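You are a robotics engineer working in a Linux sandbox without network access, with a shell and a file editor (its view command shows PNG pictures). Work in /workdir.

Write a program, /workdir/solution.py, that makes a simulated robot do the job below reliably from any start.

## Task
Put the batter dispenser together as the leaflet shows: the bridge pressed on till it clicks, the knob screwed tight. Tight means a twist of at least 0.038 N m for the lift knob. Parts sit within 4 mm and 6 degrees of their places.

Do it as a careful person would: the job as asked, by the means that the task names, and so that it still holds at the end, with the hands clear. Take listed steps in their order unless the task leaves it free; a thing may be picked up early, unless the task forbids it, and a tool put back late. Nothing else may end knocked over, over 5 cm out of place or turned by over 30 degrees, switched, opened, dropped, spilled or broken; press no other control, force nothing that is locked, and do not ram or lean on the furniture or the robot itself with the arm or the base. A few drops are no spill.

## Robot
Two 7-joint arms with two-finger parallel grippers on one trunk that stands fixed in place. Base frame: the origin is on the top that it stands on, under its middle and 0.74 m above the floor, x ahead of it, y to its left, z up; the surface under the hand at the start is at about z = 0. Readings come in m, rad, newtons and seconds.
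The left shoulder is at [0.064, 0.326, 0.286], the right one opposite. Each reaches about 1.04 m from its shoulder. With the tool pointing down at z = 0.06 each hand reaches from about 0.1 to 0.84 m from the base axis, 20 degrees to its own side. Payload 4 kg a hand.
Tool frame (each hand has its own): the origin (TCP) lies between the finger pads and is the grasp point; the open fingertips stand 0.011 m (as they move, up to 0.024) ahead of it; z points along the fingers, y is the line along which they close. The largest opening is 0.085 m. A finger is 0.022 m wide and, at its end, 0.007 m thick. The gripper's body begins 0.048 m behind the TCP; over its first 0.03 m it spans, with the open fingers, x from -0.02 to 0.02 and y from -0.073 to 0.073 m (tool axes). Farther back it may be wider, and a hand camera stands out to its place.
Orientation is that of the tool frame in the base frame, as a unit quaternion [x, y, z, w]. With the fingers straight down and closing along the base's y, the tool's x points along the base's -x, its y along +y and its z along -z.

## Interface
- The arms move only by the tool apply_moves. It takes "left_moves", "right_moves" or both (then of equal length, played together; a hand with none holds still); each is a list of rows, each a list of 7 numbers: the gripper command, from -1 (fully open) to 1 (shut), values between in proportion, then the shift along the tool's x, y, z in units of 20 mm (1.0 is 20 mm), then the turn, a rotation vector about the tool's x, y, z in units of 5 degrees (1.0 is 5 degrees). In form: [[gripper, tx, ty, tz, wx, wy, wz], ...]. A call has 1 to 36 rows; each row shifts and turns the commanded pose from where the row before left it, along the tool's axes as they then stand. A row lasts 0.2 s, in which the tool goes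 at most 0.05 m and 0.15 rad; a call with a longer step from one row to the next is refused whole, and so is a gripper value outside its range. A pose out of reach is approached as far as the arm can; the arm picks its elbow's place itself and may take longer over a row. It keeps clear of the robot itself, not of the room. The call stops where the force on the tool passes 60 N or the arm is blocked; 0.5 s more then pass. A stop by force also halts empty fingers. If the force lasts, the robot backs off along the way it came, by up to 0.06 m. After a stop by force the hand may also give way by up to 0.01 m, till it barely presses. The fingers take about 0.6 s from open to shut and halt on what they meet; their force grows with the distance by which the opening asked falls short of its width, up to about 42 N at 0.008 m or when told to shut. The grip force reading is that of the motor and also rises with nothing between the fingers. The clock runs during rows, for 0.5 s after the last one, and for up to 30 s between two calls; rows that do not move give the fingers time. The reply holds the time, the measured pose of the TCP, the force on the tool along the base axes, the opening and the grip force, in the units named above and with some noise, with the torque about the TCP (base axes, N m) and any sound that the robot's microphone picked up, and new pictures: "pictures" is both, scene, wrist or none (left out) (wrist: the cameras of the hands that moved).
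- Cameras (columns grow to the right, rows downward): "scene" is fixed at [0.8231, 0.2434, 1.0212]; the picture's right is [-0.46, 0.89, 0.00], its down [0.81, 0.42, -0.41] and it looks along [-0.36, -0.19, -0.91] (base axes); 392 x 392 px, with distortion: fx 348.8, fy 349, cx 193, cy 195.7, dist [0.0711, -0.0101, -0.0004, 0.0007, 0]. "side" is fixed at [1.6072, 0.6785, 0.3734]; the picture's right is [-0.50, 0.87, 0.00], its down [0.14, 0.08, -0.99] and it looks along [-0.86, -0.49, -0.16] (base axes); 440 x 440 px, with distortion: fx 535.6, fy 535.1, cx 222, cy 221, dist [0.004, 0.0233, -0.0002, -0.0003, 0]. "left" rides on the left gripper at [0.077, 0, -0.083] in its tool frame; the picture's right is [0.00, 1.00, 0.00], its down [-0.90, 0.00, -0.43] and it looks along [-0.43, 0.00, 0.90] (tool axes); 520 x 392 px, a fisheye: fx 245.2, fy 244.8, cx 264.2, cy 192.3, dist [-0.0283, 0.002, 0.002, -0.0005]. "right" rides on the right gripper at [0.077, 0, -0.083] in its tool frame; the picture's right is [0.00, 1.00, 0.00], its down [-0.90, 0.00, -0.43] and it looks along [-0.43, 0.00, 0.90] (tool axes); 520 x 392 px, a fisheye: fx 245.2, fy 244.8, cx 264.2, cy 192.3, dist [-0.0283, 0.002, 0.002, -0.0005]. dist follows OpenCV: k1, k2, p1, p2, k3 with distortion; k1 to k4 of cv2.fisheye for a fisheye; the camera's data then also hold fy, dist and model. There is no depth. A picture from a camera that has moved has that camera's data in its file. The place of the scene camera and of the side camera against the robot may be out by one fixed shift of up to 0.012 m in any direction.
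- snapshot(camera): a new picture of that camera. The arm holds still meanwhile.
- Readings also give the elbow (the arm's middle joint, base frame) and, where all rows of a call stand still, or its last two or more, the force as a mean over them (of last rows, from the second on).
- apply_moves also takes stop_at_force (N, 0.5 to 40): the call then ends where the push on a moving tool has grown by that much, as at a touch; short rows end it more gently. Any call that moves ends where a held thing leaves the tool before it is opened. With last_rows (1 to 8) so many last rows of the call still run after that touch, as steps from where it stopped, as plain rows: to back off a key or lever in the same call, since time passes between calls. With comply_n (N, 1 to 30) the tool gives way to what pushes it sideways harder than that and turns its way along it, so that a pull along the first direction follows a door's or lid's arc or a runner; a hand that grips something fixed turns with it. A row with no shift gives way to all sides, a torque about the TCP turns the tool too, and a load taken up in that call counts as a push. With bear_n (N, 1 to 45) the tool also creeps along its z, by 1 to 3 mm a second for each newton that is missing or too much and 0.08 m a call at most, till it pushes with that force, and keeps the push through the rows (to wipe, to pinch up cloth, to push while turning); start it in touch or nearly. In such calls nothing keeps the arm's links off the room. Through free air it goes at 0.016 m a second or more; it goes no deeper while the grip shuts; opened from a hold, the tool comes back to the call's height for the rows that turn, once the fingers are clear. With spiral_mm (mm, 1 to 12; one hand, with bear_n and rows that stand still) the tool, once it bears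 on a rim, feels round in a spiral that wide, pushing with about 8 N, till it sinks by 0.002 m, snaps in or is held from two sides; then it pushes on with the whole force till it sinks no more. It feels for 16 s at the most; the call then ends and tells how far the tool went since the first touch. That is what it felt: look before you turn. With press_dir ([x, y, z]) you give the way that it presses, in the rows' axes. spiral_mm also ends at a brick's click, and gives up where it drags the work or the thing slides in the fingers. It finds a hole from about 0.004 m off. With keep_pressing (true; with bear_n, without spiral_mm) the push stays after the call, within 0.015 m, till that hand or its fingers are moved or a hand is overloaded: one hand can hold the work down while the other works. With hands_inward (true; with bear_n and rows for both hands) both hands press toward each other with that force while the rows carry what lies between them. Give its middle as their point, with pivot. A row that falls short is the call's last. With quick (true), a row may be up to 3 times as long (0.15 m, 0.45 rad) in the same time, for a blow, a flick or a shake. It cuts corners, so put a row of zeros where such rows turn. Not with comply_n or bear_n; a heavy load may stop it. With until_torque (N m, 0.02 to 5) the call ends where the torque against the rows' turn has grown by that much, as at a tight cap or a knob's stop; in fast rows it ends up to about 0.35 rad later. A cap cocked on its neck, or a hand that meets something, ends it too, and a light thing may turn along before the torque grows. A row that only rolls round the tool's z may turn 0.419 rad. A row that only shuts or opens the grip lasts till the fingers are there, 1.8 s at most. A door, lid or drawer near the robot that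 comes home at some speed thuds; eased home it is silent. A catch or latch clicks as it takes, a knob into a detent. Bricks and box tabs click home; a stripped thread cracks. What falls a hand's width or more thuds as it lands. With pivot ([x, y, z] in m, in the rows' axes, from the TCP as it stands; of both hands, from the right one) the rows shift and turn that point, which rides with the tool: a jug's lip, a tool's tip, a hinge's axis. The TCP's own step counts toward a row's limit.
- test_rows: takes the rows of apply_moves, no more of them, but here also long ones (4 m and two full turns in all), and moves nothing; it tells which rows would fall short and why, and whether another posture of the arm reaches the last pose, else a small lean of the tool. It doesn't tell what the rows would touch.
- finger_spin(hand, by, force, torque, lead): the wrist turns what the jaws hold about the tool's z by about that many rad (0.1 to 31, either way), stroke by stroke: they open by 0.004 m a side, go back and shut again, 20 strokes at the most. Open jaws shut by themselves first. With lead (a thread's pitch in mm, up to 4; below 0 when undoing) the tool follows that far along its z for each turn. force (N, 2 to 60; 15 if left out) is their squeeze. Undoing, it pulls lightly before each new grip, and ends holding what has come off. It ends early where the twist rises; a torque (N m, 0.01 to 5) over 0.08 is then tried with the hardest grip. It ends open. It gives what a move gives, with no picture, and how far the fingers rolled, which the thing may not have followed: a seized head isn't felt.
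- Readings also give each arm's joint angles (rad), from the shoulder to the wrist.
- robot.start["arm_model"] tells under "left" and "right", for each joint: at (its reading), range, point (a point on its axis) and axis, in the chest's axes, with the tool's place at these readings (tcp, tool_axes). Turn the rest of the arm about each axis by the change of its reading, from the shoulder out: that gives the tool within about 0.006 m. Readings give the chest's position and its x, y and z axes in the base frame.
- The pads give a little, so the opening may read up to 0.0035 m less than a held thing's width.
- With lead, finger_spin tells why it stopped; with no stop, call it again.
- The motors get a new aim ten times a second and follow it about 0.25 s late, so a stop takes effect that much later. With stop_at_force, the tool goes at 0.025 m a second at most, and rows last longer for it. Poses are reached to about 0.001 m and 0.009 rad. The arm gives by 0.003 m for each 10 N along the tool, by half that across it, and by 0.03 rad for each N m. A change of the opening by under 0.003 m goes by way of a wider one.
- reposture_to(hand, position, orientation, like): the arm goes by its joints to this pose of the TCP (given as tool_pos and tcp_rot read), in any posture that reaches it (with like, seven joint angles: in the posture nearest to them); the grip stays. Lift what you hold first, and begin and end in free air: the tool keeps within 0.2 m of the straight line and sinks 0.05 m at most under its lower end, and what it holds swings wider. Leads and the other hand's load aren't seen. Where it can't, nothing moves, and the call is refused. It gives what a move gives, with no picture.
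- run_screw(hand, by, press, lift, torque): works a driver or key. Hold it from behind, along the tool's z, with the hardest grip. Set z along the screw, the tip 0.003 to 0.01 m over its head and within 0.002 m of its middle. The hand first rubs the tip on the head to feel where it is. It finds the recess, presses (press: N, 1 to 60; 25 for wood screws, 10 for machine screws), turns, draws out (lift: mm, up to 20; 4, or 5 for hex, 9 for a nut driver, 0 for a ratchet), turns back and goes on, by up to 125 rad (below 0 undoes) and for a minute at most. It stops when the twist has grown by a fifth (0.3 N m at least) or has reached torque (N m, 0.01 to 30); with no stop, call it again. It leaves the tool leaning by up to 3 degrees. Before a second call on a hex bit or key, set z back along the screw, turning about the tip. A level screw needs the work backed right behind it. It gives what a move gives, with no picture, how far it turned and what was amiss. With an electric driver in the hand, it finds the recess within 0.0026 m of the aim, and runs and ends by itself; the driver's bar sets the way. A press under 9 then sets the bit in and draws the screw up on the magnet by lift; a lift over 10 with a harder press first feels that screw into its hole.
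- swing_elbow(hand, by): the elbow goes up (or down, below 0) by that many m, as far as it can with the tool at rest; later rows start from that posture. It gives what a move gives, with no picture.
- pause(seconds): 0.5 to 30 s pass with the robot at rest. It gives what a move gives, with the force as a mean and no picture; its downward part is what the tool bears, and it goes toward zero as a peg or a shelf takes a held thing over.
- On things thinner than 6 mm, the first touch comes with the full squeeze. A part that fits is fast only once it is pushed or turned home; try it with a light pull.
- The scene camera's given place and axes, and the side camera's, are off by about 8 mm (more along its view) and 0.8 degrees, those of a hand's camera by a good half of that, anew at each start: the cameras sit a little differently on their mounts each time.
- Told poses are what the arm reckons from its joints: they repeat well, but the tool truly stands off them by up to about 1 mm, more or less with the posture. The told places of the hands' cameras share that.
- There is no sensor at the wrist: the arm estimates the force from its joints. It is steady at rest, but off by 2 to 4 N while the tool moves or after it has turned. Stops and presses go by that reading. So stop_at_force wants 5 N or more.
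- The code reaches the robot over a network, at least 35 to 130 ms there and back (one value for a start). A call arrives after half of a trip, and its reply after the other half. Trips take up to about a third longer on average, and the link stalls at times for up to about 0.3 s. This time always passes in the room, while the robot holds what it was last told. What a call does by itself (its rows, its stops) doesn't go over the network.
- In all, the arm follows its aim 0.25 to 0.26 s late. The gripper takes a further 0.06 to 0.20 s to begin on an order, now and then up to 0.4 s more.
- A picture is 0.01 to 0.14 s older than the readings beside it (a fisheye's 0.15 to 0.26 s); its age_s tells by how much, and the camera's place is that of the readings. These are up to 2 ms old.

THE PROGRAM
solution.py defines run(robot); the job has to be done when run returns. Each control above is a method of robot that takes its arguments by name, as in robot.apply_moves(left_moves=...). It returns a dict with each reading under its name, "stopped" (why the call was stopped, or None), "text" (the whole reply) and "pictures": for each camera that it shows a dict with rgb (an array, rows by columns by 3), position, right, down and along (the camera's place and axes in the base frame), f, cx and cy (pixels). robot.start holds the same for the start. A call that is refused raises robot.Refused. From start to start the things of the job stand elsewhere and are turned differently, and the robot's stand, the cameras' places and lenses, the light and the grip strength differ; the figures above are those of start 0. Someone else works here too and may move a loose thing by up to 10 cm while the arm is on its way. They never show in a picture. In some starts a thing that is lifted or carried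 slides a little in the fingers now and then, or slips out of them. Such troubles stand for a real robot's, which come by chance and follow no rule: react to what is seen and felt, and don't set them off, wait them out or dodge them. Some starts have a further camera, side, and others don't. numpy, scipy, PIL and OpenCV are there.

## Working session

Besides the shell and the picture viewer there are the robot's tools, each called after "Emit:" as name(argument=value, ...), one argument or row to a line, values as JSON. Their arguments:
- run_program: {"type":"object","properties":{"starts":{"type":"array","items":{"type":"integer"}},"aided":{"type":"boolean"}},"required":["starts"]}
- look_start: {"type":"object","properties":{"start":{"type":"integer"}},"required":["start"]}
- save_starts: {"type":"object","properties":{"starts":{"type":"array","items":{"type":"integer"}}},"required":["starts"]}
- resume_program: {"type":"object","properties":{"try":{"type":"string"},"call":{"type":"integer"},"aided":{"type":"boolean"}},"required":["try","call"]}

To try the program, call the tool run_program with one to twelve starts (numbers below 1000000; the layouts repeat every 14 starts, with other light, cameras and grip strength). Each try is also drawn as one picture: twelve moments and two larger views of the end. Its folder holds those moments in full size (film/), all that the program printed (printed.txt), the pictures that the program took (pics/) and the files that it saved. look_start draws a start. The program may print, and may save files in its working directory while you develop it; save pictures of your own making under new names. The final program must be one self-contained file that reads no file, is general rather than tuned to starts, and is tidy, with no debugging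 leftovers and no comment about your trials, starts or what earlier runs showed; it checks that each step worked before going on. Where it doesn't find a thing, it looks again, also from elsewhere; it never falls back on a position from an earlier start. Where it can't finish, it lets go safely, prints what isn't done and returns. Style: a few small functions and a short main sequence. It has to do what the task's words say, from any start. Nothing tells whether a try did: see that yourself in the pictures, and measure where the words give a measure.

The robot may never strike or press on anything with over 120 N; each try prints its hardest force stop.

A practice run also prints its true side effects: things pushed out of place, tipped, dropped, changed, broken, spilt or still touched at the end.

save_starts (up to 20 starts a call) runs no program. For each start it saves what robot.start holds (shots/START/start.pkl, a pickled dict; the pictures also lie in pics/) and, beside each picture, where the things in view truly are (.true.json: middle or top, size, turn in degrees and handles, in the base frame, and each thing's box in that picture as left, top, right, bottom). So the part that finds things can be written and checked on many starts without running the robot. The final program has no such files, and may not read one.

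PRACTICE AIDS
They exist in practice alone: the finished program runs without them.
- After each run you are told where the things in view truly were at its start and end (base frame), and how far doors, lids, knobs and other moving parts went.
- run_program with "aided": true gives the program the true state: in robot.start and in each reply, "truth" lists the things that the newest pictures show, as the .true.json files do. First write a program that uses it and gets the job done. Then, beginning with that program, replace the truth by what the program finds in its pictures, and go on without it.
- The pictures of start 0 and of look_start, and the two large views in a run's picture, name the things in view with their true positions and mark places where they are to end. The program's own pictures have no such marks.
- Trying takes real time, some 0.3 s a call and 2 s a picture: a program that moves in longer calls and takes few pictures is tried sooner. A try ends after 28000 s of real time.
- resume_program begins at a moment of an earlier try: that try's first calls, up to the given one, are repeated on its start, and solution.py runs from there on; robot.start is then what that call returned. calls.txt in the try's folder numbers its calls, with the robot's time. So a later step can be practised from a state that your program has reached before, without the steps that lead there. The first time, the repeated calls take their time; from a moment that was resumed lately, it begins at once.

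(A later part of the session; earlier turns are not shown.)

View /tmp/m1.png

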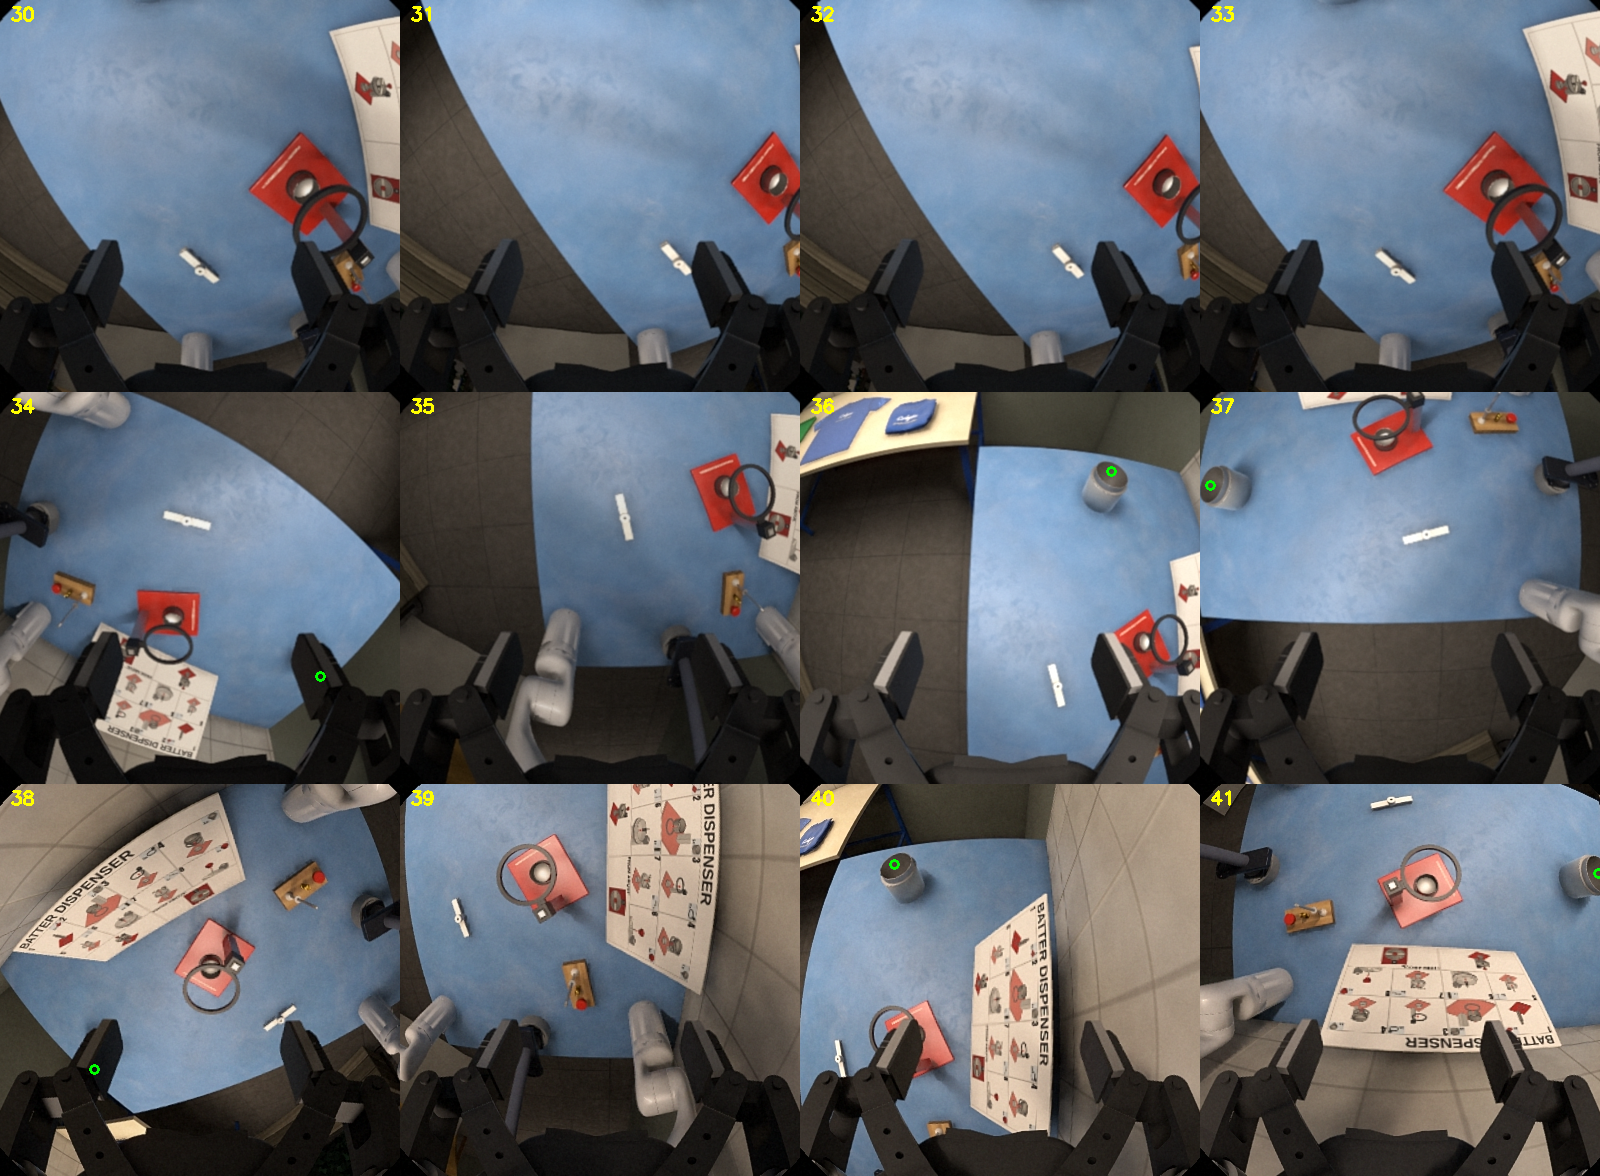

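```bash
cd /workdir/dev; wc -l p1.py p2.py p3.py; cat p1.py
```

```text
  473 p1.py
  209 p2.py
  822 p3.py
 1504 total
"""Puts the batter dispenser together, guided by the two hand cameras."""
import re
from contextlib import suppress
from dataclasses import dataclass, field
from itertools import product

import cv2
import numpy as np
from numpy.linalg import inv, norm
from scipy.spatial import Delaunay, cKDTree
from scipy.spatial.distance import cdist
from scipy.spatial.transform import Rotation

X, Y, Z = np.eye(3)
ROUND = np.arange(24) * np.pi / 12
RANDOM = np.random.default_rng(0)
AWKWARD, HOPELESS = 100, 300  # costs of a grip that is to be avoided, and of one that is never tried


class Trouble(Exception):
    """A step did not work out, and may be tried again."""


class Failure(Exception):
    """The job cannot go on."""


# ---------------------------------------------------------------- geometry

def pose(position=(0, 0, 0), rotation=(0, 0, 0)):
    T = np.eye(4)
    T[:3, :3] = Rotation.from_rotvec(rotation).as_matrix()
    T[:3, 3] = position
    return T


def turn(T):
    return Rotation.from_matrix(T[:3, :3]).as_rotvec()


def spin(angle):
    c, s = np.cos(angle), np.sin(angle)
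    return np.array([[c, -s, 0, 0], [s, c, 0, 0], [0, 0, 1, 0], [0, 0, 0, 1]])


def pitch(angle):
    c, s = np.cos(angle), np.sin(angle)
    return np.array([[c, 0, s, 0], [0, 1, 0, 0], [-s, 0, c, 0], [0, 0, 0, 1]])


def lifted(T, height):
    return pose(Z * height) @ T


def backed(T, distance):
    return T @ pose(-Z * distance)


def carry(T, points):
    return points @ T[:3, :3].T + T[:3, 3]


def between(start, end, steps):
    way = inv(start) @ end
    return [start @ pose(way[:3, 3] * f, turn(way) * f) for f in np.linspace(0, 1, steps + 1)]


def heading(T):
    return np.arctan2(T[1, 0] - T[0, 1], T[0, 0] + T[1, 1])


def lean(T):
    return np.arccos(np.clip(T[2, 2], -1, 1))


def unit(v):
    return v / (norm(v, axis=-1, keepdims=True) + 1e-12)


def tool(position, yaw, tilt=0.0):
    """Fingers down with the camera toward yaw; tilt swings them toward the camera's side."""
    return pose(position, Z * yaw) @ np.diag([1, -1, -1, 1]) @ pitch(tilt)


def pads(position, yaw, tilt=0.0):
    """The tool pose that has the middle of the finger pads at this position."""
    return tool(position, yaw, tilt) @ pose(-0.012 * Z)


def overhang(tilt):
    """How far the fingers reach down below the middle of their pads."""
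    return 0.012 * np.cos(tilt) + 0.011 * abs(np.sin(tilt))


def lying(height, degrees):
    return pose(Z * height) @ pitch(np.radians(degrees))


# ------------------------------------------------------------------- parts
# An edge is sampled as rows of: point, direction, and the normals of its two faces.

def line(p, q, first, second, step=0.006):
    p, q = np.array(p, float), np.array(q, float)
    n = max(3, int(norm(q - p) / step))
    points = p + np.outer((np.arange(n) + 1) / (n + 1), q - p)
    return np.stack(np.broadcast_arrays(points, unit(q - p), first, second), 1)


def circle(radius, z, side=1, face=1):
    n = int(np.clip(radius * 1600, 20, 56))
    a = np.arange(n) * 2 * np.pi / n
    out = np.c_[np.cos(a), np.sin(a), np.zeros(n)]
    return np.stack(np.broadcast_arrays(out * radius + Z * z, np.cross(Z, out), out * side, Z * face), 1)


def frame(hx, hy, z, y=0.0, side=1, face=1):
    half, middle = np.array([hx, hy, 0]), np.array([0, y, z])
    return np.concatenate([line(middle + (out - np.cross(Z, out)) * half, middle + (out + np.cross(Z, out)) * half,
                                out * side, Z * face, min(0.006, max(hx, hy) / 4.6)) for out in (X, Y, -X, -Y)])


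def box(hx, hy, low, high, y=0.0):
    corners = [line([i * hx, y + j * hy, low], [i * hx, y + j * hy, high], i * X, j * Y)
               for i in (-1, 1) for j in (-1, 1) if high - low > 0.015]
    return np.concatenate([frame(hx, hy, high, y), frame(hx, hy, low, y, face=-1), *corners])


def flanks(eye, radius, low, high, flare=0.0):
    """The two outline edges of an upright cylinder or cone as seen from eye."""
    toward, cosine = unit(eye * [1, 1, 0]), (radius + flare * (eye[2] - low)) / np.hypot(*eye[:2])
    outs = [spin(s * np.arccos(np.clip(cosine, -1, 1)))[:3, :3] @ toward for s in (-1, 1)]
    facing = toward * (abs(cosine) < 1 or not flare)
    return np.concatenate([line(out * radius + Z * low, out * (radius + flare * (high - low)) + Z * high, facing, facing, 0.003)
                           for out in outs])


@dataclass(eq=False, repr=False)
class Part:
    """A thing's shape and handling, in its own frame: origin under its axis, z up."""
    name: str
    lines: list
    tubes: list = field(default_factory=list)   # radius, low, high, and for a cone how much it widens
    wall: tuple = ()                            # heights and radii along the wall of a vessel
    potted: bool = False                        # whether it may stand in something that hides its sides
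    thin: bool = False                          # whether it hides no more of the table than its edges do
    rests: tuple = (lying(0, 0),)               # the ways it can lie on the table, most upright first
    aliases: tuple = ()                         # other poses that have much the same outline
    leans: tuple = ()                           # angles at which it may catch when it falls onto its seat
    pivot: float = 0.0                          # height of the point that it then tips about
    spins: object = (0.0,)                      # turns that leave it looking the same
    grips: list = field(default_factory=list)   # y, lowest fingertip height, yaw of the hand
    tilts: tuple = (0, 15, 30, 45)
    pinches: tuple = ()                         # points at which it is taken once it has tipped over
    width: float = 0.0
    pull: float = 0.02                          # how far it must rise to come free where it lies
    seat: float = 0.0                           # height of its foot in the finished dispenser

    @property
    def round(self):
        return len(self.spins) > 2

    def edges(self, eye=(0.3, 0, 0.3), upright=False):
        return np.concatenate(self.lines + [flanks(np.array(eye), *tube) for tube in self.tubes if not (upright and self.potted)])

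    def shows(self, edges, eye):
        """Which of the edge samples can be seen from eye."""
        points, sight = edges[:, 0], unit(eye - edges[:, 0])
        shown = np.einsum("nij,nj->ni", edges[:, 2:], sight).max(1) > 0.03
        if self.wall:
            x, y, z = (points + sight * np.arange(0, 0.13, 0.002)[:, None, None]).T
            inside = np.hypot(x, y) < np.interp(z, *self.wall)
            return shown & ~(np.diff(inside) & (z[:, 1:] > 0) & (z[:, 1:] < self.wall[0][-1])).any(1)
        for radius, low, _ in self.tubes:
            crossing = points + sight * ((low - points[:, 2]) / np.maximum(sight[:, 2], 1e-3))[:, None]
            shown &= (points[:, 2] >= low) | (np.hypot(*crossing.T[:2]) >= radius)
        return shown

    def hides(self, T, grid):
        """Which points of a level grid the part hides from above."""
        points = carry(T, self.edges()[:, 0])[:, :2]
        if self.thin:
            return cKDTree(points).query(grid[..., :2], distance_upper_bound=0.01)[0] < 0.0035
        return Delaunay(np.r_[points, [T[:2, 3]]]).find_simplex(grid[..., :2]) >= 0

    def alike(self, T):
        return [T @ spin(angle) for angle in self.spins]

    def nearest(self, T, other):
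        """Of the poses that look like T, the one that is least turned from the other."""
        return min(self.alike(T), key=lambda U: norm(turn(inv(other) @ U)))

    def holds(self, T):
        """Tool poses, in its own frame, by which the part can be taken where it stands or lies."""
        if lean(T) > 0.7:
            return self.pinched(T)
        return [pads([0, y, low + overhang(t)], yaw, t) for y, low, yaw in self.grips for t in np.radians(self.tilts)]

    def pinched(self, T):
        """The holds from above at its pinch points."""
        rest = pitch(lean(T)) if self.round else spin(-np.arctan2(T[1, 0], T[0, 0])) @ pose(rotation=turn(T))
        floor = max(carry(rest, self.edges()[:, 0])[:, 2].min(), -T[2, 3])
        points, tilts = carry(rest, np.array(self.pinches)), np.radians((-35, -20, 0, 20, 45, 55))
        return [inv(rest) @ pads([x, y, max(z, floor + 0.001 + overhang(t))], yaw, t)
                for x, y, z in points for yaw in (0, np.pi) for t in tilts]


POST = 0.080
STAND = Part("stand",
             [box(0.070, 0.085, 0.001, 0.010, 0.015), circle(0.0309, 0.016), circle(0.0253, 0.016, -1),
              box(0.0117, 0.0117, 0.012, 0.140, POST), frame(0.0052, 0.0052, 0.1785, POST)],
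             aliases=tuple(pose(Y * 0.015, Z * angle) @ pose(Y * -0.015) for angle in ROUND[6::6]))
BLOCK = Part("block", [box(0.0649, 0.0298, 0, 0.026)], aliases=(spin(np.pi),))
POT = Part("pot", [circle(0.050, 0.020), circle(0.050, 0.075)])
CUP = Part("cup", [circle(0.0247, 0.030), circle(0.0247, 0, face=-1), circle(0.0238, 0.001, -1)], [(0.0247, 0, 0.030)],
           wall=((0, 0.030), (0.0243, 0.0243)), rests=(lying(0, 0), lying(0.0247, 90), lying(0.030, 180)),
           spins=ROUND, grips=[(0, 0.008, 0)], pinches=[(0, 0, 0.019)], width=0.050, seat=0.012)
HOOP = Part("hoop",
            [circle(0.059, 0.010), circle(0.051, 0.010, -1), circle(0.059, 0.002, face=-1), circle(0.051, 0.002, -1, -1),
             box(0.014, 0.014, 0, 0.034, POST), frame(0.0074, 0.0074, 0.034, POST, -1), frame(0.0074, 0.0074, 0, POST, 0, -1)],
            thin=True, rests=(lying(0, 0), pose(Z * 0.021, X * np.radians(169))), aliases=tuple(map(spin, (-0.4, -0.2, 0.2, 0.4))),
            grips=[(POST, 0.011, yaw) for yaw in ROUND[::6]], pinches=[(0, -0.055, 0.006)], width=0.028, seat=0.140)
HOPPER = Part("hopper", [circle(0.051, 0.120), circle(0.049, 0.120, -1), circle(0.0576, 0.097),
                         circle(0.013, 0.0205), circle(0.0055, 0.0205, -1)],
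              [(0.0064, 0, 0.014), (0.012, 0.018, 0.082, 0.58)], wall=((0.016, 0.018, 0.085, 0.120), (0.005, 0.0118, 0.050, 0.050)),
              potted=True, rests=(lying(0, 0), lying(0.008, 63)), aliases=tuple(map(pose, 0.025 * np.array([X, Y, -X, -Y]))),
              leans=(0.35, 0.7, 1.05, 1.4, 1.75, 2.1), pivot=0.09,
              spins=ROUND, grips=[(-0.050, 0.102, 0), (0.050, 0.102, 0)], tilts=(0, 15, 30, 45, 55),
              pinches=[(0, -0.050, 0.117), (0, 0.050, 0.117)], width=0.005, pull=0.11, seat=0.053)
ROD = Part("rod", [circle(0.002, 0.176), circle(0.008, 0.078), circle(0.011, 0.019)],
           [(0.003, 0.038, 0.075), (0.003, 0.080, 0.175)],
           thin=True, rests=(lying(0.012, 93),), leans=(0.2, 0.4, 0.6),
           aliases=tuple(lying(0, -93) @ pose(X * (shift + 0.176 * flip), Z * np.pi * flip) @ lying(0, 93)
                         for shift in (-0.04, -0.02, 0, 0.02, 0.04) for flip in (0, 1)),
           spins=ROUND, grips=[(0, 0.130, 0)], pinches=[(0, 0, 0.145)], width=0.006, pull=0.04, seat=0.057)
SPRING = Part("spring", [circle(0.006, 0.037), circle(0.006, 0, face=-1)], [(0.006, 0, 0.037)],
              rests=(lying(0, 0), lying(0.006, 90)),
              spins=ROUND, grips=[(0, 0.022, 0)], pinches=[(0, 0, 0.026)], width=0.012, pull=0.04, seat=0.135)
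BRIDGE = Part("bridge",
              [frame(0.0557, 0.009, 0.016), circle(0.011, 0.027), circle(0.0033, 0.027, -1),
               *(line([-0.05, y, 0.010], [0.05, y, 0.010], np.sign(y) * Y, -Z) for y in (-0.009, 0.009)), circle(0.0033, 0.010, 0, -1),
               *(line([x, -0.009, 0], [x, 0.009, 0], -Z, -Z, 0.003) for x in (-0.0557, -0.0517, 0.0517, 0.0557))],
              [(0.011, 0.016, 0.027)], rests=(lying(0, 0), pose(Z * 0.0105, X * np.pi / 2), lying(0.027, 180)), spins=(0, np.pi),
              grips=[(0, 0.006, 0), (0, 0.0175, np.pi / 2)], pinches=[(-0.033, 0, 0.013), (0.033, 0, 0.013)], width=0.021, seat=0.164)
KNOB = Part("knob", [circle(0.012, 0.028), circle(0.0147, 0.0244), circle(0.0147, 0.013, face=-1), circle(0.009, 0, face=-1)],
            [(0.0147, 0.013, 0.0244)], rests=(lying(0, 0), lying(0.0147, 90), lying(0.028, 180)),
            spins=ROUND, grips=[(0, 0.010, 0)], pinches=[(0, 0, 0.019)], width=0.030, seat=0.231)
TIP = Part("rod's tip", [circle(0.0021, 0.176)], [(0.003, 0.138, 0.175)])
ORDER = (CUP, HOOP, HOPPER, ROD, SPRING, BRIDGE, KNOB)
ON_BLOCK = {KNOB: (0.042, 0, 0.026), SPRING: (0, 0, 0.026), ROD: (-0.042, 0, 0.008)}


# ------------------------------------------------------------------- robot

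def beads(p, q, radius):
    """Spheres in a row, as x, y, z and radius."""
    n = int(norm(np.subtract(q, p)) / (0.8 * radius)) + 2
    return np.c_[np.linspace(p, q, n), np.full(n, radius)]


def gripper(opening):
    """Spheres that fill the hand, in the tool frame."""
    y = opening / 2 + 0.003
    return np.concatenate([
        *(beads([0, s * y, 0.013], [0, s * (y + 0.008), -0.025], 0.011) for s in (-1, 1)),
        beads([0, -0.045 - y / 6, -0.048], [0, 0.045 + y / 6, -0.048], 0.020), beads([0, -0.050, -0.080], [0, 0.050, -0.080], 0.022),
        beads([0, 0, -0.130], [0, 0, -0.310], 0.048), beads([0.085, 0, -0.100], [0.050, 0, -0.120], 0.025),
        beads([-0.045, 0, -0.100], [-0.040, 0, -0.110], 0.025), beads([0.060, -0.030, -0.150], [0.060, 0.030, -0.150], 0.018)])


COLUMNS = (0, 0, 0.07), (0.06, 0.33, 0.3), (0.06, -0.33, 0.3)  # the tops of the robot's three feet
TRUNK = np.concatenate([box(0.105, 0.026, 0.090, 0.120)[:, 0] - 0.015 * X, line([0.02, 0, 0.12], [-0.13, 0, 0.74], X, X)[:, 0],
                        *(circle(0.055, z)[::2, 0] + [x, y, 0] for x, y, top in COLUMNS for z in np.arange(0, top, 0.03))])
UPPER_ARM, FOREARM, WRIST = 0.4208, 0.3143, 0.3095
JOINT_ENDS = np.array([3.0, 2.15, 3.0, 2.48, 3.0, 2.0, 3.0])


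def joint_triple(T, like, weight):
    """The turns about z, y and z that give T: of the two sets, the one whose (weighted) rolls are nearer to like."""
    return min(([np.arctan2(s * T[1, 2], s * T[0, 2]), s * lean(T), np.arctan2(s * T[2, 1], -s * T[2, 0])] for s in (1, -1)),
               key=lambda q: abs(q - like) @ [weight, 0, 1])


class Hand:
    def __init__(self, robot, name, clicks):
        self.robot, self.name, self.reply, self.clicks = robot, name, robot.start, clicks
        self.side = 1 if name == "left" else -1
        self.shoulder = np.array([0.06, 0.33 * self.side, 0.2857])
        self.signs = np.array([-self.side, 1, self.side, 1, self.side, 1, self.side])
        self.other = None
        self.room = 0.345             # how far to its side no wall can be in the arm's way
        self.depth = 0.55             # and how far ahead
        self.command = -1.0
        self.mount = np.zeros(6)      # how the camera truly sits against its told place
        self.parked = False
        self.load = self.hold = None  # the part in the fingers, and the tool's pose in that part's frame
        self.span = 0.0               # the opening at the last grip

    def call(self, control, **arguments):
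        """Gives the robot an order for this hand; tells why it was stopped, if it was."""
        self.reply = getattr(self.robot, control)(**arguments)
        self.clicks += re.findall("snap|pop", str(self.reply.get("heard")))
        if self.load and (self.read("grip_width") < 0.45 * self.span or "left the tool" in self.reply["text"]):
            part, self.load = self.load, None
            raise Trouble(f"the {part.name} slipped out")
        if "on something outside" in self.reply["text"]:
            raise Trouble(f"the {self.name} arm met something")
        return self.reply["stopped"]

    def read(self, key):
        return np.array(self.reply[f"{self.name}_{key}"])

    @property
    def pose(self):
        return pose(self.read("tool_pos"), Rotation.from_quat(self.read("tcp_rot")).as_rotvec())

    def posture(self, T, like=np.zeros(7)):
        """Joint angles for a tool pose with the elbow up; for a level tool, as high as the room at its side allows."""
        w = T[:3, 3] - WRIST * T[:3, 2] - self.shoulder
        bend = np.arccos(np.clip((w @ w - UPPER_ARM ** 2 - FOREARM ** 2) / (2 * UPPER_ARM * FOREARM), -1, 1))
        along = spin(np.arctan2(w[1], w[0])) @ pitch(np.arctan2(np.hypot(*w[:2]), w[2]))
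        rise = pitch(-np.arctan2(FOREARM * np.sin(bend), UPPER_ARM + FOREARM * np.cos(bend)))
        for swivel in np.arange(0, 0.85, 0.05):
            upper = along @ spin(self.side * swivel) @ rise
            if T[2, 2] < -0.5 or self.side * (self.shoulder[1] + UPPER_ARM * upper[1, 2]) < self.room:
                break
        wrist, like = inv(upper @ pitch(bend)) @ T @ spin(np.pi), like * self.signs
        return self.signs * [*joint_triple(upper, like[:3], 0.5), bend, *joint_triple(wrist, like[4:], 1.5)]

    def frames(self, q):
        """The poses of the elbow, the wrist and the tool at these joint angles."""
        q = q * self.signs
        elbow = pose(self.shoulder) @ spin(q[0]) @ pitch(q[1]) @ spin(q[2]) @ pose(UPPER_ARM * Z)
        wrist = elbow @ pitch(q[3]) @ pose(FOREARM * Z)
        return elbow, wrist, wrist @ spin(q[4]) @ pitch(q[5]) @ spin(q[6] + np.pi) @ pose(WRIST * Z)

    def limbs(self, q):
        """Points along the arm, from the shoulder to the back of the hand."""
        elbow, wrist, T = self.frames(q)
        joints = np.array([self.shoulder, elbow[:3, 3], wrist[:3, 3], carry(T, -0.15 * Z)])
        return np.linspace(joints[:-1], joints[1:], 8, axis=1).reshape(-1, 3)

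    def has_room(self, T):
        return T[0, 3] < self.depth and -self.other.room < self.side * T[1, 3] < self.room

    def bulge(self, T):
        """How far the arm sticks out, ahead and sideways, beyond both the hand and the room that is known."""
        farthest = (self.limbs(self.posture(T))[:, :2] * [1, self.side]).max(0)
        return farthest - np.maximum([self.depth, self.room], T[:2, 3] * [1, self.side])

    def strain(self, T):
        """Zero where the arm is at ease, large toward the ends of its joints and where it bulges."""
        q = abs(self.posture(T))
        over = [8 * (q[0] - 1.45), 0.7 - q[3], 2 * (q[3] - 2.25), q[4] - 2.5, 0.45 - q[5], 2 * (q[5] - 1.8),
                30 * (q[5] - 1.98), 2 * (q[6] - 2.7), *(100 * self.bulge(T))]
        return 10 * np.maximum(over, 0).sum() + HOPELESS * (not 0.15 < q[3] < 2.5)

    def within_reach(self, T):
        """The pose, moved level and leaned till it is off the robot, and elbow and wrist are at ease."""
        out = unit((T[:3, 3] - WRIST * T[:3, 2] - self.shoulder) * [1, 1, 0])
        for _ in range(60):
            _, shoulder, _, elbow, _, wrist, roll = self.posture(T)
            away = min(((T[:3, 3] - point) * [1, 1, 0] for point in (self.other.shoulder, -0.08 * X)), key=norm)
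            if norm(away) < 0.18:
                T = pose(0.01 * unit(away)) @ T
            elif not 0.45 < elbow < 2.4 or (shoulder < 0 and self.bulge(T)[1] > 0.005):
                T = pose(out * 0.01 * np.sign(elbow - 1)) @ T
            elif abs(wrist) > 1.96:
                T = T @ spin(-self.side * roll) @ pitch(0.03 * np.sign(wrist)) @ spin(self.side * roll)
            else:
                break
        return T

    def play(self, steps, **options):
        """Runs steps, each a pose relative to the last; tells why they were stopped, if they were."""
        rows = [[self.command, *(T[:3, 3] / 0.02).tolist(), *(np.degrees(turn(T)) / 5).tolist()] for T in steps]
        for i in range(0, len(rows), 36):
            if self.call("apply_moves", **{f"{self.name}_moves": rows[i:i + 36]}, **options):
                break
        return self.reply["stopped"]

    def move(self, T, step=0.03, **options):
        """Goes straight to a pose, in steps of at most this length."""
        way = inv(self.pose) @ T
        path = between(self.pose, T, int(max(norm(way[:3, 3]) / step, norm(turn(way)) / 0.13)) + 1)
        return self.play([inv(a) @ b for a, b in zip(path, path[1:])], **options)

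    def glide(self, T):
        """Goes gently to a pose in stages, raising the elbow whenever the hand's turn has swung it out."""
        for U in between(self.pose, T, int(norm(turn(inv(self.pose) @ T)) / 0.3) + 1)[1:]:
            if self.move(U, stop_at_force=12):
                return self.reply["stopped"]
            tucked = self.posture(U, self.read("joint angles"))
            if self.side * (self.read("elbow")[1] - self.frames(tucked)[0][1, 3]) > 0.02:
                self.hop(np.array([self.read("joint angles"), tucked]), U)

    def settle(self, T):
        """Takes out what is left of the way to a pose."""
        for _ in range(2):
            if norm((self.pose - T)[:3, 3]) > 0.0004:
                self.move(T)

    def grip(self, opening):
        self.command = float(np.clip(1 - 2 * opening / 0.085, -1, 1))
        self.play([pose()])
        self.span = float(self.read("grip_width"))
        return self.span

    def route(self, goal):
        """Postures that lead to the goal, bent so that the arm keeps in the known room, high, and off the robot."""
        start = self.read("joint angles")
        robot = cKDTree(np.r_[TRUNK[TRUNK[:, 2] > 0.3], self.other.limbs(self.other.read("joint angles"))])

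        def excess(q):
            points = np.r_[self.limbs(q)[4:], self.frames(q)[2][None, :3, 3]]
            x, y, z = points.T
            return np.array([x.max() - self.depth, (y * self.side).max() - self.room, -0.15 - x.min(),
                             0.42 + 0.13 * bool(self.load) - z.min(), 0.2 - robot.query(points)[0].min()])

        allowed = np.max([np.zeros(5), excess(start), excess(goal)], 0) + 0.01
        bends = RANDOM.normal(0, 0.4, (150, 7)) * np.linspace(0, 1.5, 150)[:, None]
        along = np.linspace(0, 1, 17)[:, None]
        routes = np.clip(start + along * (goal - start) + bends[:, None] * np.sin(np.pi * along), -JOINT_ENDS, JOINT_ENDS)
        best = np.inf, routes[0]
        for bend, route in zip(bends, routes):
            if 0.02 * norm(bend) < best[0]:
                cost = 0.02 * norm(bend) + np.maximum(np.max([excess(q) for q in route], 0) - allowed, 0).sum()
                best = min(best, (cost, route), key=lambda choice: choice[0])
        return best[1]

    def hop(self, route, T):
        """Follows a route of postures to a pose, in pieces that are near enough to straight."""
        tips = np.array([self.frames(q)[2][:3, 3] for q in route])
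        plain = np.array([self.frames(q)[2][:3, 3] for q in np.linspace(route[0], route[-1], len(route))])
        straight = np.linspace(tips[0], tips[-1], len(route))
        if (abs(route - np.linspace(route[0], route[-1], len(route))).max() < 0.1
                and norm(plain - straight, axis=1).max() < 0.14 and plain[:, 2].min() > straight[:, 2].min() - 0.03):
            with suppress(self.robot.Refused):
                return self.call("reposture_to", hand=self.name, position=T[:3, 3].tolist(), like=route[-1].tolist(),
                                 orientation=Rotation.from_matrix(T[:3, :3]).as_quat().tolist())
        if len(route) == 2:
            return self.move(T)
        half = len(route) // 2
        self.hop(route[:half + 1], self.frames(route[half])[2])
        return self.hop(route[half:], T)

    def swing(self, T, onward=None):
        """Goes by the joints to a pose in free air, in a posture that suits the onward pose."""
        self.parked = False
        for _ in range(2):
            self.hop(self.route(self.posture(T, self.posture(T if onward is None else onward))), T)
            if abs(self.pose - T).max() < 0.04:
                return
        raise Trouble(f"the {self.name} arm found no way")

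    def rise(self, height):
        if self.pose[2, 3] < height - 0.01:
            self.move(self.within_reach(lifted(self.pose, height - self.pose[2, 3])))

    def travel(self, T, height=0.32):
        """Goes to a pose over everything that stands on the table."""
        self.rise(height)
        self.swing(self.within_reach(lifted(T, max(0, height - T[2, 3]))), T)
        return self.move(T, stop_at_force=12)

    def park(self):
        if not self.parked:
            self.rise(0.32)
            self.swing(tool([0.44, 0.30 * self.side, 0.88], 0, 1.2))
            self.parked = True

    def look(self):
        self.call("pause", seconds=0.5)
        return View(self, self.robot.snapshot(camera=self.name)["pictures"][self.name])
```

```bash
cd /workdir/dev; cat p2.py
```

```text
# ------------------------------------------------------------------ vision

def sample(image, pixels, outside=0.0):
    pixels = pixels.astype(np.float32)
    return cv2.remap(image, pixels[..., 0], pixels[..., 1], cv2.INTER_LINEAR, borderValue=(outside,) * 3)


def chroma(image):
    return image / (image.sum(-1, keepdims=True) + 1e-3) - 1 / 3


class View:
    """One picture of a hand camera, with a mask of the pixels that the hand does not cover."""

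    def __init__(self, hand, picture):
        self.hand, self.lens, self.tool = hand, picture, hand.pose
        axes = np.array([picture["right"], picture["down"], picture["along"]]).T
        self.told = pose(picture["position"], Rotation.from_matrix(axes).as_rotvec())
        self.image = cv2.GaussianBlur(picture["rgb"].astype(np.float32), (0, 0), 0.7)
        rows, columns = np.indices(self.image.shape[:2])
        self.clear = np.uint8((np.hypot(columns - picture["cx"], rows - picture["cy"]) < 0.98 * picture["f"]))
        self.clear[:3] = self.clear[-3:] = 0
        self.grain = 2 + 2 * np.median(norm(np.diff(self.image, axis=1), axis=2)[self.clear[:, 1:] > 0])
        y = hand.read("grip_width") / 2
        for side in (-1, 1):
            for corners in ([(y, 0.024), (y + 0.008, 0.024), (y, -0.020), (y + 0.016, -0.020)],
                            [(y, -0.016), (y + 0.022, -0.012), (0.005, -0.055), (0.075, -0.055)],
                            [(0, -0.045), (0.075, -0.055), (0, -0.080), (0.075, -0.080)]):
                points = [(x * (0.012 if z > -0.03 else 0.022), side * v, z) for v, z in corners for x in (-1, 1)]
                self.clear = self.without(carry(self.tool, np.array(points)), self.clear)
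        self.free = self.clear        # less what the hand holds
        self.open = self.clear        # less other things than the one that is sought
        self.known = np.zeros_like(self.clear)  # the edges of those things

    def camera(self, change=np.zeros(6)):
        mount = self.hand.mount + change
        return self.told @ pose(mount[:3], mount[3:])

    def project(self, points, camera=None):
        camera = self.camera() if camera is None else camera
        p = (points - camera[:3, 3]) @ camera[:3, :3]
        angle = np.arctan2(np.hypot(p[..., 0], p[..., 1]), p[..., 2])
        radius = angle * np.polyval([*self.lens["dist"][::-1], 1], angle ** 2)
        return unit(p[..., :2]) * radius[..., None] * [self.lens["f"], self.lens["fy"]] + [self.lens["cx"], self.lens["cy"]]

    def without(self, points, mask):
        """The mask less what a body with these corner points covers."""
        hull = cv2.convexHull(np.int32(self.project(points).round()))
        return cv2.polylines(cv2.fillConvexPoly(mask.copy(), hull, 0), [hull], True, 0, 3)

    def beside(self, part, T, mask):
        """The mask less what a part covers."""
        points = carry(T, part.edges()[:, 0])
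        for piece in cKDTree(points).query_ball_point(points[::2], 0.015) if part.thin else [slice(None)]:
            mask = self.without(points[piece], mask)
        return mask

    def slopes(self, pixels, normals, offsets):
        """How steeply the colour changes across each edge sample, at these offsets from it."""
        spots = pixels[:, None] + offsets[:, None] * normals[:, None]
        step = 0.5 * normals[:, None]
        return norm(sample(self.image, spots + step) - sample(self.image, spots - step), axis=2) / self.grain


def ground(middle, half, step):
    return np.stack(np.meshgrid(*(c + np.arange(-half, half + step / 2, step) for c in middle[:2]), [0.0], indexing="ij"), -1)[:, :, 0]


def top_view(views, grid):
    """For each view: the chroma at the grid's points, and how well the view shows them."""
    colours, weights = [], []
    for view in views:
        pixels, sight = view.project(grid), view.camera()[:3, 3] - grid
        colours.append(chroma(sample(view.image, pixels)))
        weights.append(sample(view.clear, pixels) * np.maximum(sight[..., 2], 0) / norm(sight, axis=-1) ** 2)
    return np.array(colours), np.array(weights)


def bare_colour(views):
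    """The chroma of the table: the commonest tint in front of the robot that is not grey."""
    colours, weights = top_view(views, ground([0.3, 0], 0.25, 0.01))
    tints = colours[(weights > 0) & (norm(colours, axis=-1) > 0.04)]
    return np.median(tints[unit(tints) @ unit(np.median(tints, axis=0)) > 0.9], axis=0)


def cover(views, grid, table):
    """For each view: how unlike the bare table the grid's points look (0 to 1), and the weight of that."""
    colours, weights = top_view(views, grid)
    return np.clip(1.8 - 2.5 * colours @ table / (table @ table), 0, 1), weights


def bare_table(views, table):
    """A grid over the table, and which of its points one of the views shows to be bare."""
    grid = ground([0.45, 0], 0.8, 0.01)
    covered, weights = cover(views, grid, table)
    return grid, ((covered < 0.5) & (weights > 0)).any(0)


def outlines(bench, part, rest, views, middle, half):
    """The poses at which the outline of the part, so resting, best matches what covers the table, best first."""
    step = 0.004
    points = carry(rest, part.edges()[:, 0])
    rest = pose(-points.mean(0) * [1, 1, 0] * (lean(rest) > 0)) @ rest
    grid = ground(middle, half + 0.12, step) + Z * np.median(points[:, 2])
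    covered, weights = cover(views, grid, bench.table)
    covered *= [sample(view.open, view.project(grid)) for view in views]
    covered = np.float32(((covered * weights).sum(0) + 0.05) / (weights.sum(0) + 0.1) * ~bench.cluttered(grid))
    patch = ground([0, 0], 0.152, step)
    yaws = np.arange(0, 2 * np.pi, np.pi / 24 if has_heading(part, rest) else 7)
    scores = []
    for yaw in yaws:
        inside = np.float32(part.hides(spin(yaw) @ rest, patch))
        blurred, wider = (cv2.dilate(inside, cv2.getStructuringElement(cv2.MORPH_ELLIPSE, (n, n)))
                          for n in ((3, 7) if part.thin else (5, 13)))
        around = wider - blurred
        scores.append(cv2.filter2D(covered, -1, inside / inside.sum() - (3 if part.thin else 1) * around / around.sum()))
    best, choice = np.max(scores, 0), np.argmax(scores, 0)
    best[abs(grid - middle)[..., :2].max(-1) > half] = -1
    found = []
    for _ in range(5):
        cell = np.unravel_index(best.argmax(), best.shape)
        found.append((best[cell], pose(grid[cell] * [1, 1, 0], Z * yaws[choice[cell]]) @ rest))
        best[norm(grid - grid[cell], axis=-1) < 0.05] = -1
    return found


def has_heading(part, T):
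    """Whether a turn about the vertical changes how the part looks."""
    return not part.round or abs(T[2, 2]) < 0.8


def trace(view, layers, T, spread, mask):
    """The visible edge samples of layered parts at pose T: pixels, normals, and the pixel shift per unknown."""
    camera, rows = view.camera(), []
    for part, place in layers[::-1]:
        eye = carry(inv(T @ place), camera[:3, 3])
        edges = part.edges(eye, lean(T @ place) < 0.3)
        points = carry(place, edges[:, 0])
        shown = part.shows(edges, eye) & (sample(mask, view.project(carry(T, points))[None])[0] > 0)
        rows.append(np.stack([points, points + 1e-4 * edges[:, 1] @ place[:3, :3].T], 1)[shown])
        mask = view.without(carry(T, points), mask)
    points = np.concatenate(rows)
    pixels, ahead = np.moveaxis(view.project(carry(T, points)), 1, 0)
    normals = unit(ahead - pixels)[:, ::-1] * [1, -1]
    shifts = [view.project(carry(T @ pose(d[:3], d[3:6]), points[:, 0]), view.camera(d[6:])) - pixels
              for d in 1e-3 * np.diag(spread)[spread > 0]]
    return pixels, normals, 1e3 * np.einsum("knj,nj->nk", shifts, normals)


def fit(views, layers, T, spread, carried=False):
    """Moves a pose till the parts' edges lie on those of the pictures.

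    spread tells how far off it may be: its shift and turn, then (to calibrate) those of the camera.
    A carried pose is one in the tool frame. Gives the pose and the share of edges that were found.
    """
    attitude = pose(rotation=turn(T))
    T, layers = pose(T[:3, 3]), [(part, attitude @ place) for part, place in layers]
    spread = np.pad(np.array(spread, float), (0, 12 - len(spread)))
    total, random = np.zeros(np.count_nonzero(spread)), np.random.default_rng(0)
    for stage, reach in enumerate((16, 8, 2.5, 2, 1.5, 1.5)):
        offsets = np.arange(-reach, reach + 0.1, 0.5)
        slopes, shifts, known = [], [], []
        for view in views:
            pixels, normals, shift = trace(view, layers, view.tool @ T if carried else T, spread,
                                           view.clear if carried else view.free)
            if len(pixels):
                slopes.append(view.slopes(pixels, normals, offsets))
                shifts.append(shift)
                known.append(sample(view.known, pixels[None])[0])
        if sum(map(len, slopes)) < 12:
            return T @ attitude, 0.0
        slopes, shifts = np.concatenate(slopes), np.concatenate(shifts)
        if stage < 2:
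            step = best_trial(slopes, shifts, total, 0.3 ** stage, random)
        else:
            step, hits = least_squares(slopes, shifts, total, offsets)
        total += step
        change = np.zeros(12)
        change[spread > 0] = step * spread[spread > 0]
        T = T @ pose(change[:3], change[3:6])
        views[0].hand.mount += change[6:]
    return T @ attitude, hits @ (1 - 0.6 * np.concatenate(known)) / max(len(hits), 20 * len(views[:4]))


def best_trial(slopes, shifts, total, width, random):
    """The step, out of ever narrower random draws, that puts the most edge under the samples."""
    strength = np.float32(slopes ** 2 / (slopes ** 2 + 4))
    best, scatter = np.zeros(len(total)), width * np.eye(len(total))
    for blur in (2.5, 1.5, 1):
        soft = cv2.GaussianBlur(strength, (0, 1), blur)
        trials = best + np.r_[[0 * best], random.normal(size=(1500, len(best))) @ scatter]
        columns = np.clip(2 * trials @ shifts.T + slopes.shape[1] / 2, 0, slopes.shape[1] - 1).astype(int)
        merit = soft[np.arange(len(soft)), columns].mean(1) - 0.004 * ((total + trials) ** 2).sum(1)
        ranked = trials[np.argsort(-merit)]
        best, scatter = ranked[0], np.linalg.cholesky(np.cov(ranked[:60].T) + 1e-6 * np.eye(len(best))).T
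    return best


def least_squares(slopes, shifts, total, offsets):
    """The step that draws each sample to its nearest edge, and which samples lie on one."""
    before, here, after = slopes[:, :-2], slopes[:, 1:-1], slopes[:, 2:]
    places = offsets[1:-1] + 0.25 * (before - after) / np.minimum(before - 2 * here + after, -1e-6)
    weights = ((here >= before) & (here > after)) * np.clip(here - 0.7, 0, 2) / 2 / (1 + (2.5 * places / offsets[-1]) ** 2)
    nearest = np.arange(len(slopes)), weights.argmax(1)
    weight, place = weights[nearest], places[nearest]
    step = np.linalg.solve(shifts.T @ (shifts * weight[:, None]) + np.eye(len(total)), shifts.T @ (weight * place) - total)
    return step, weight > 0.1
```

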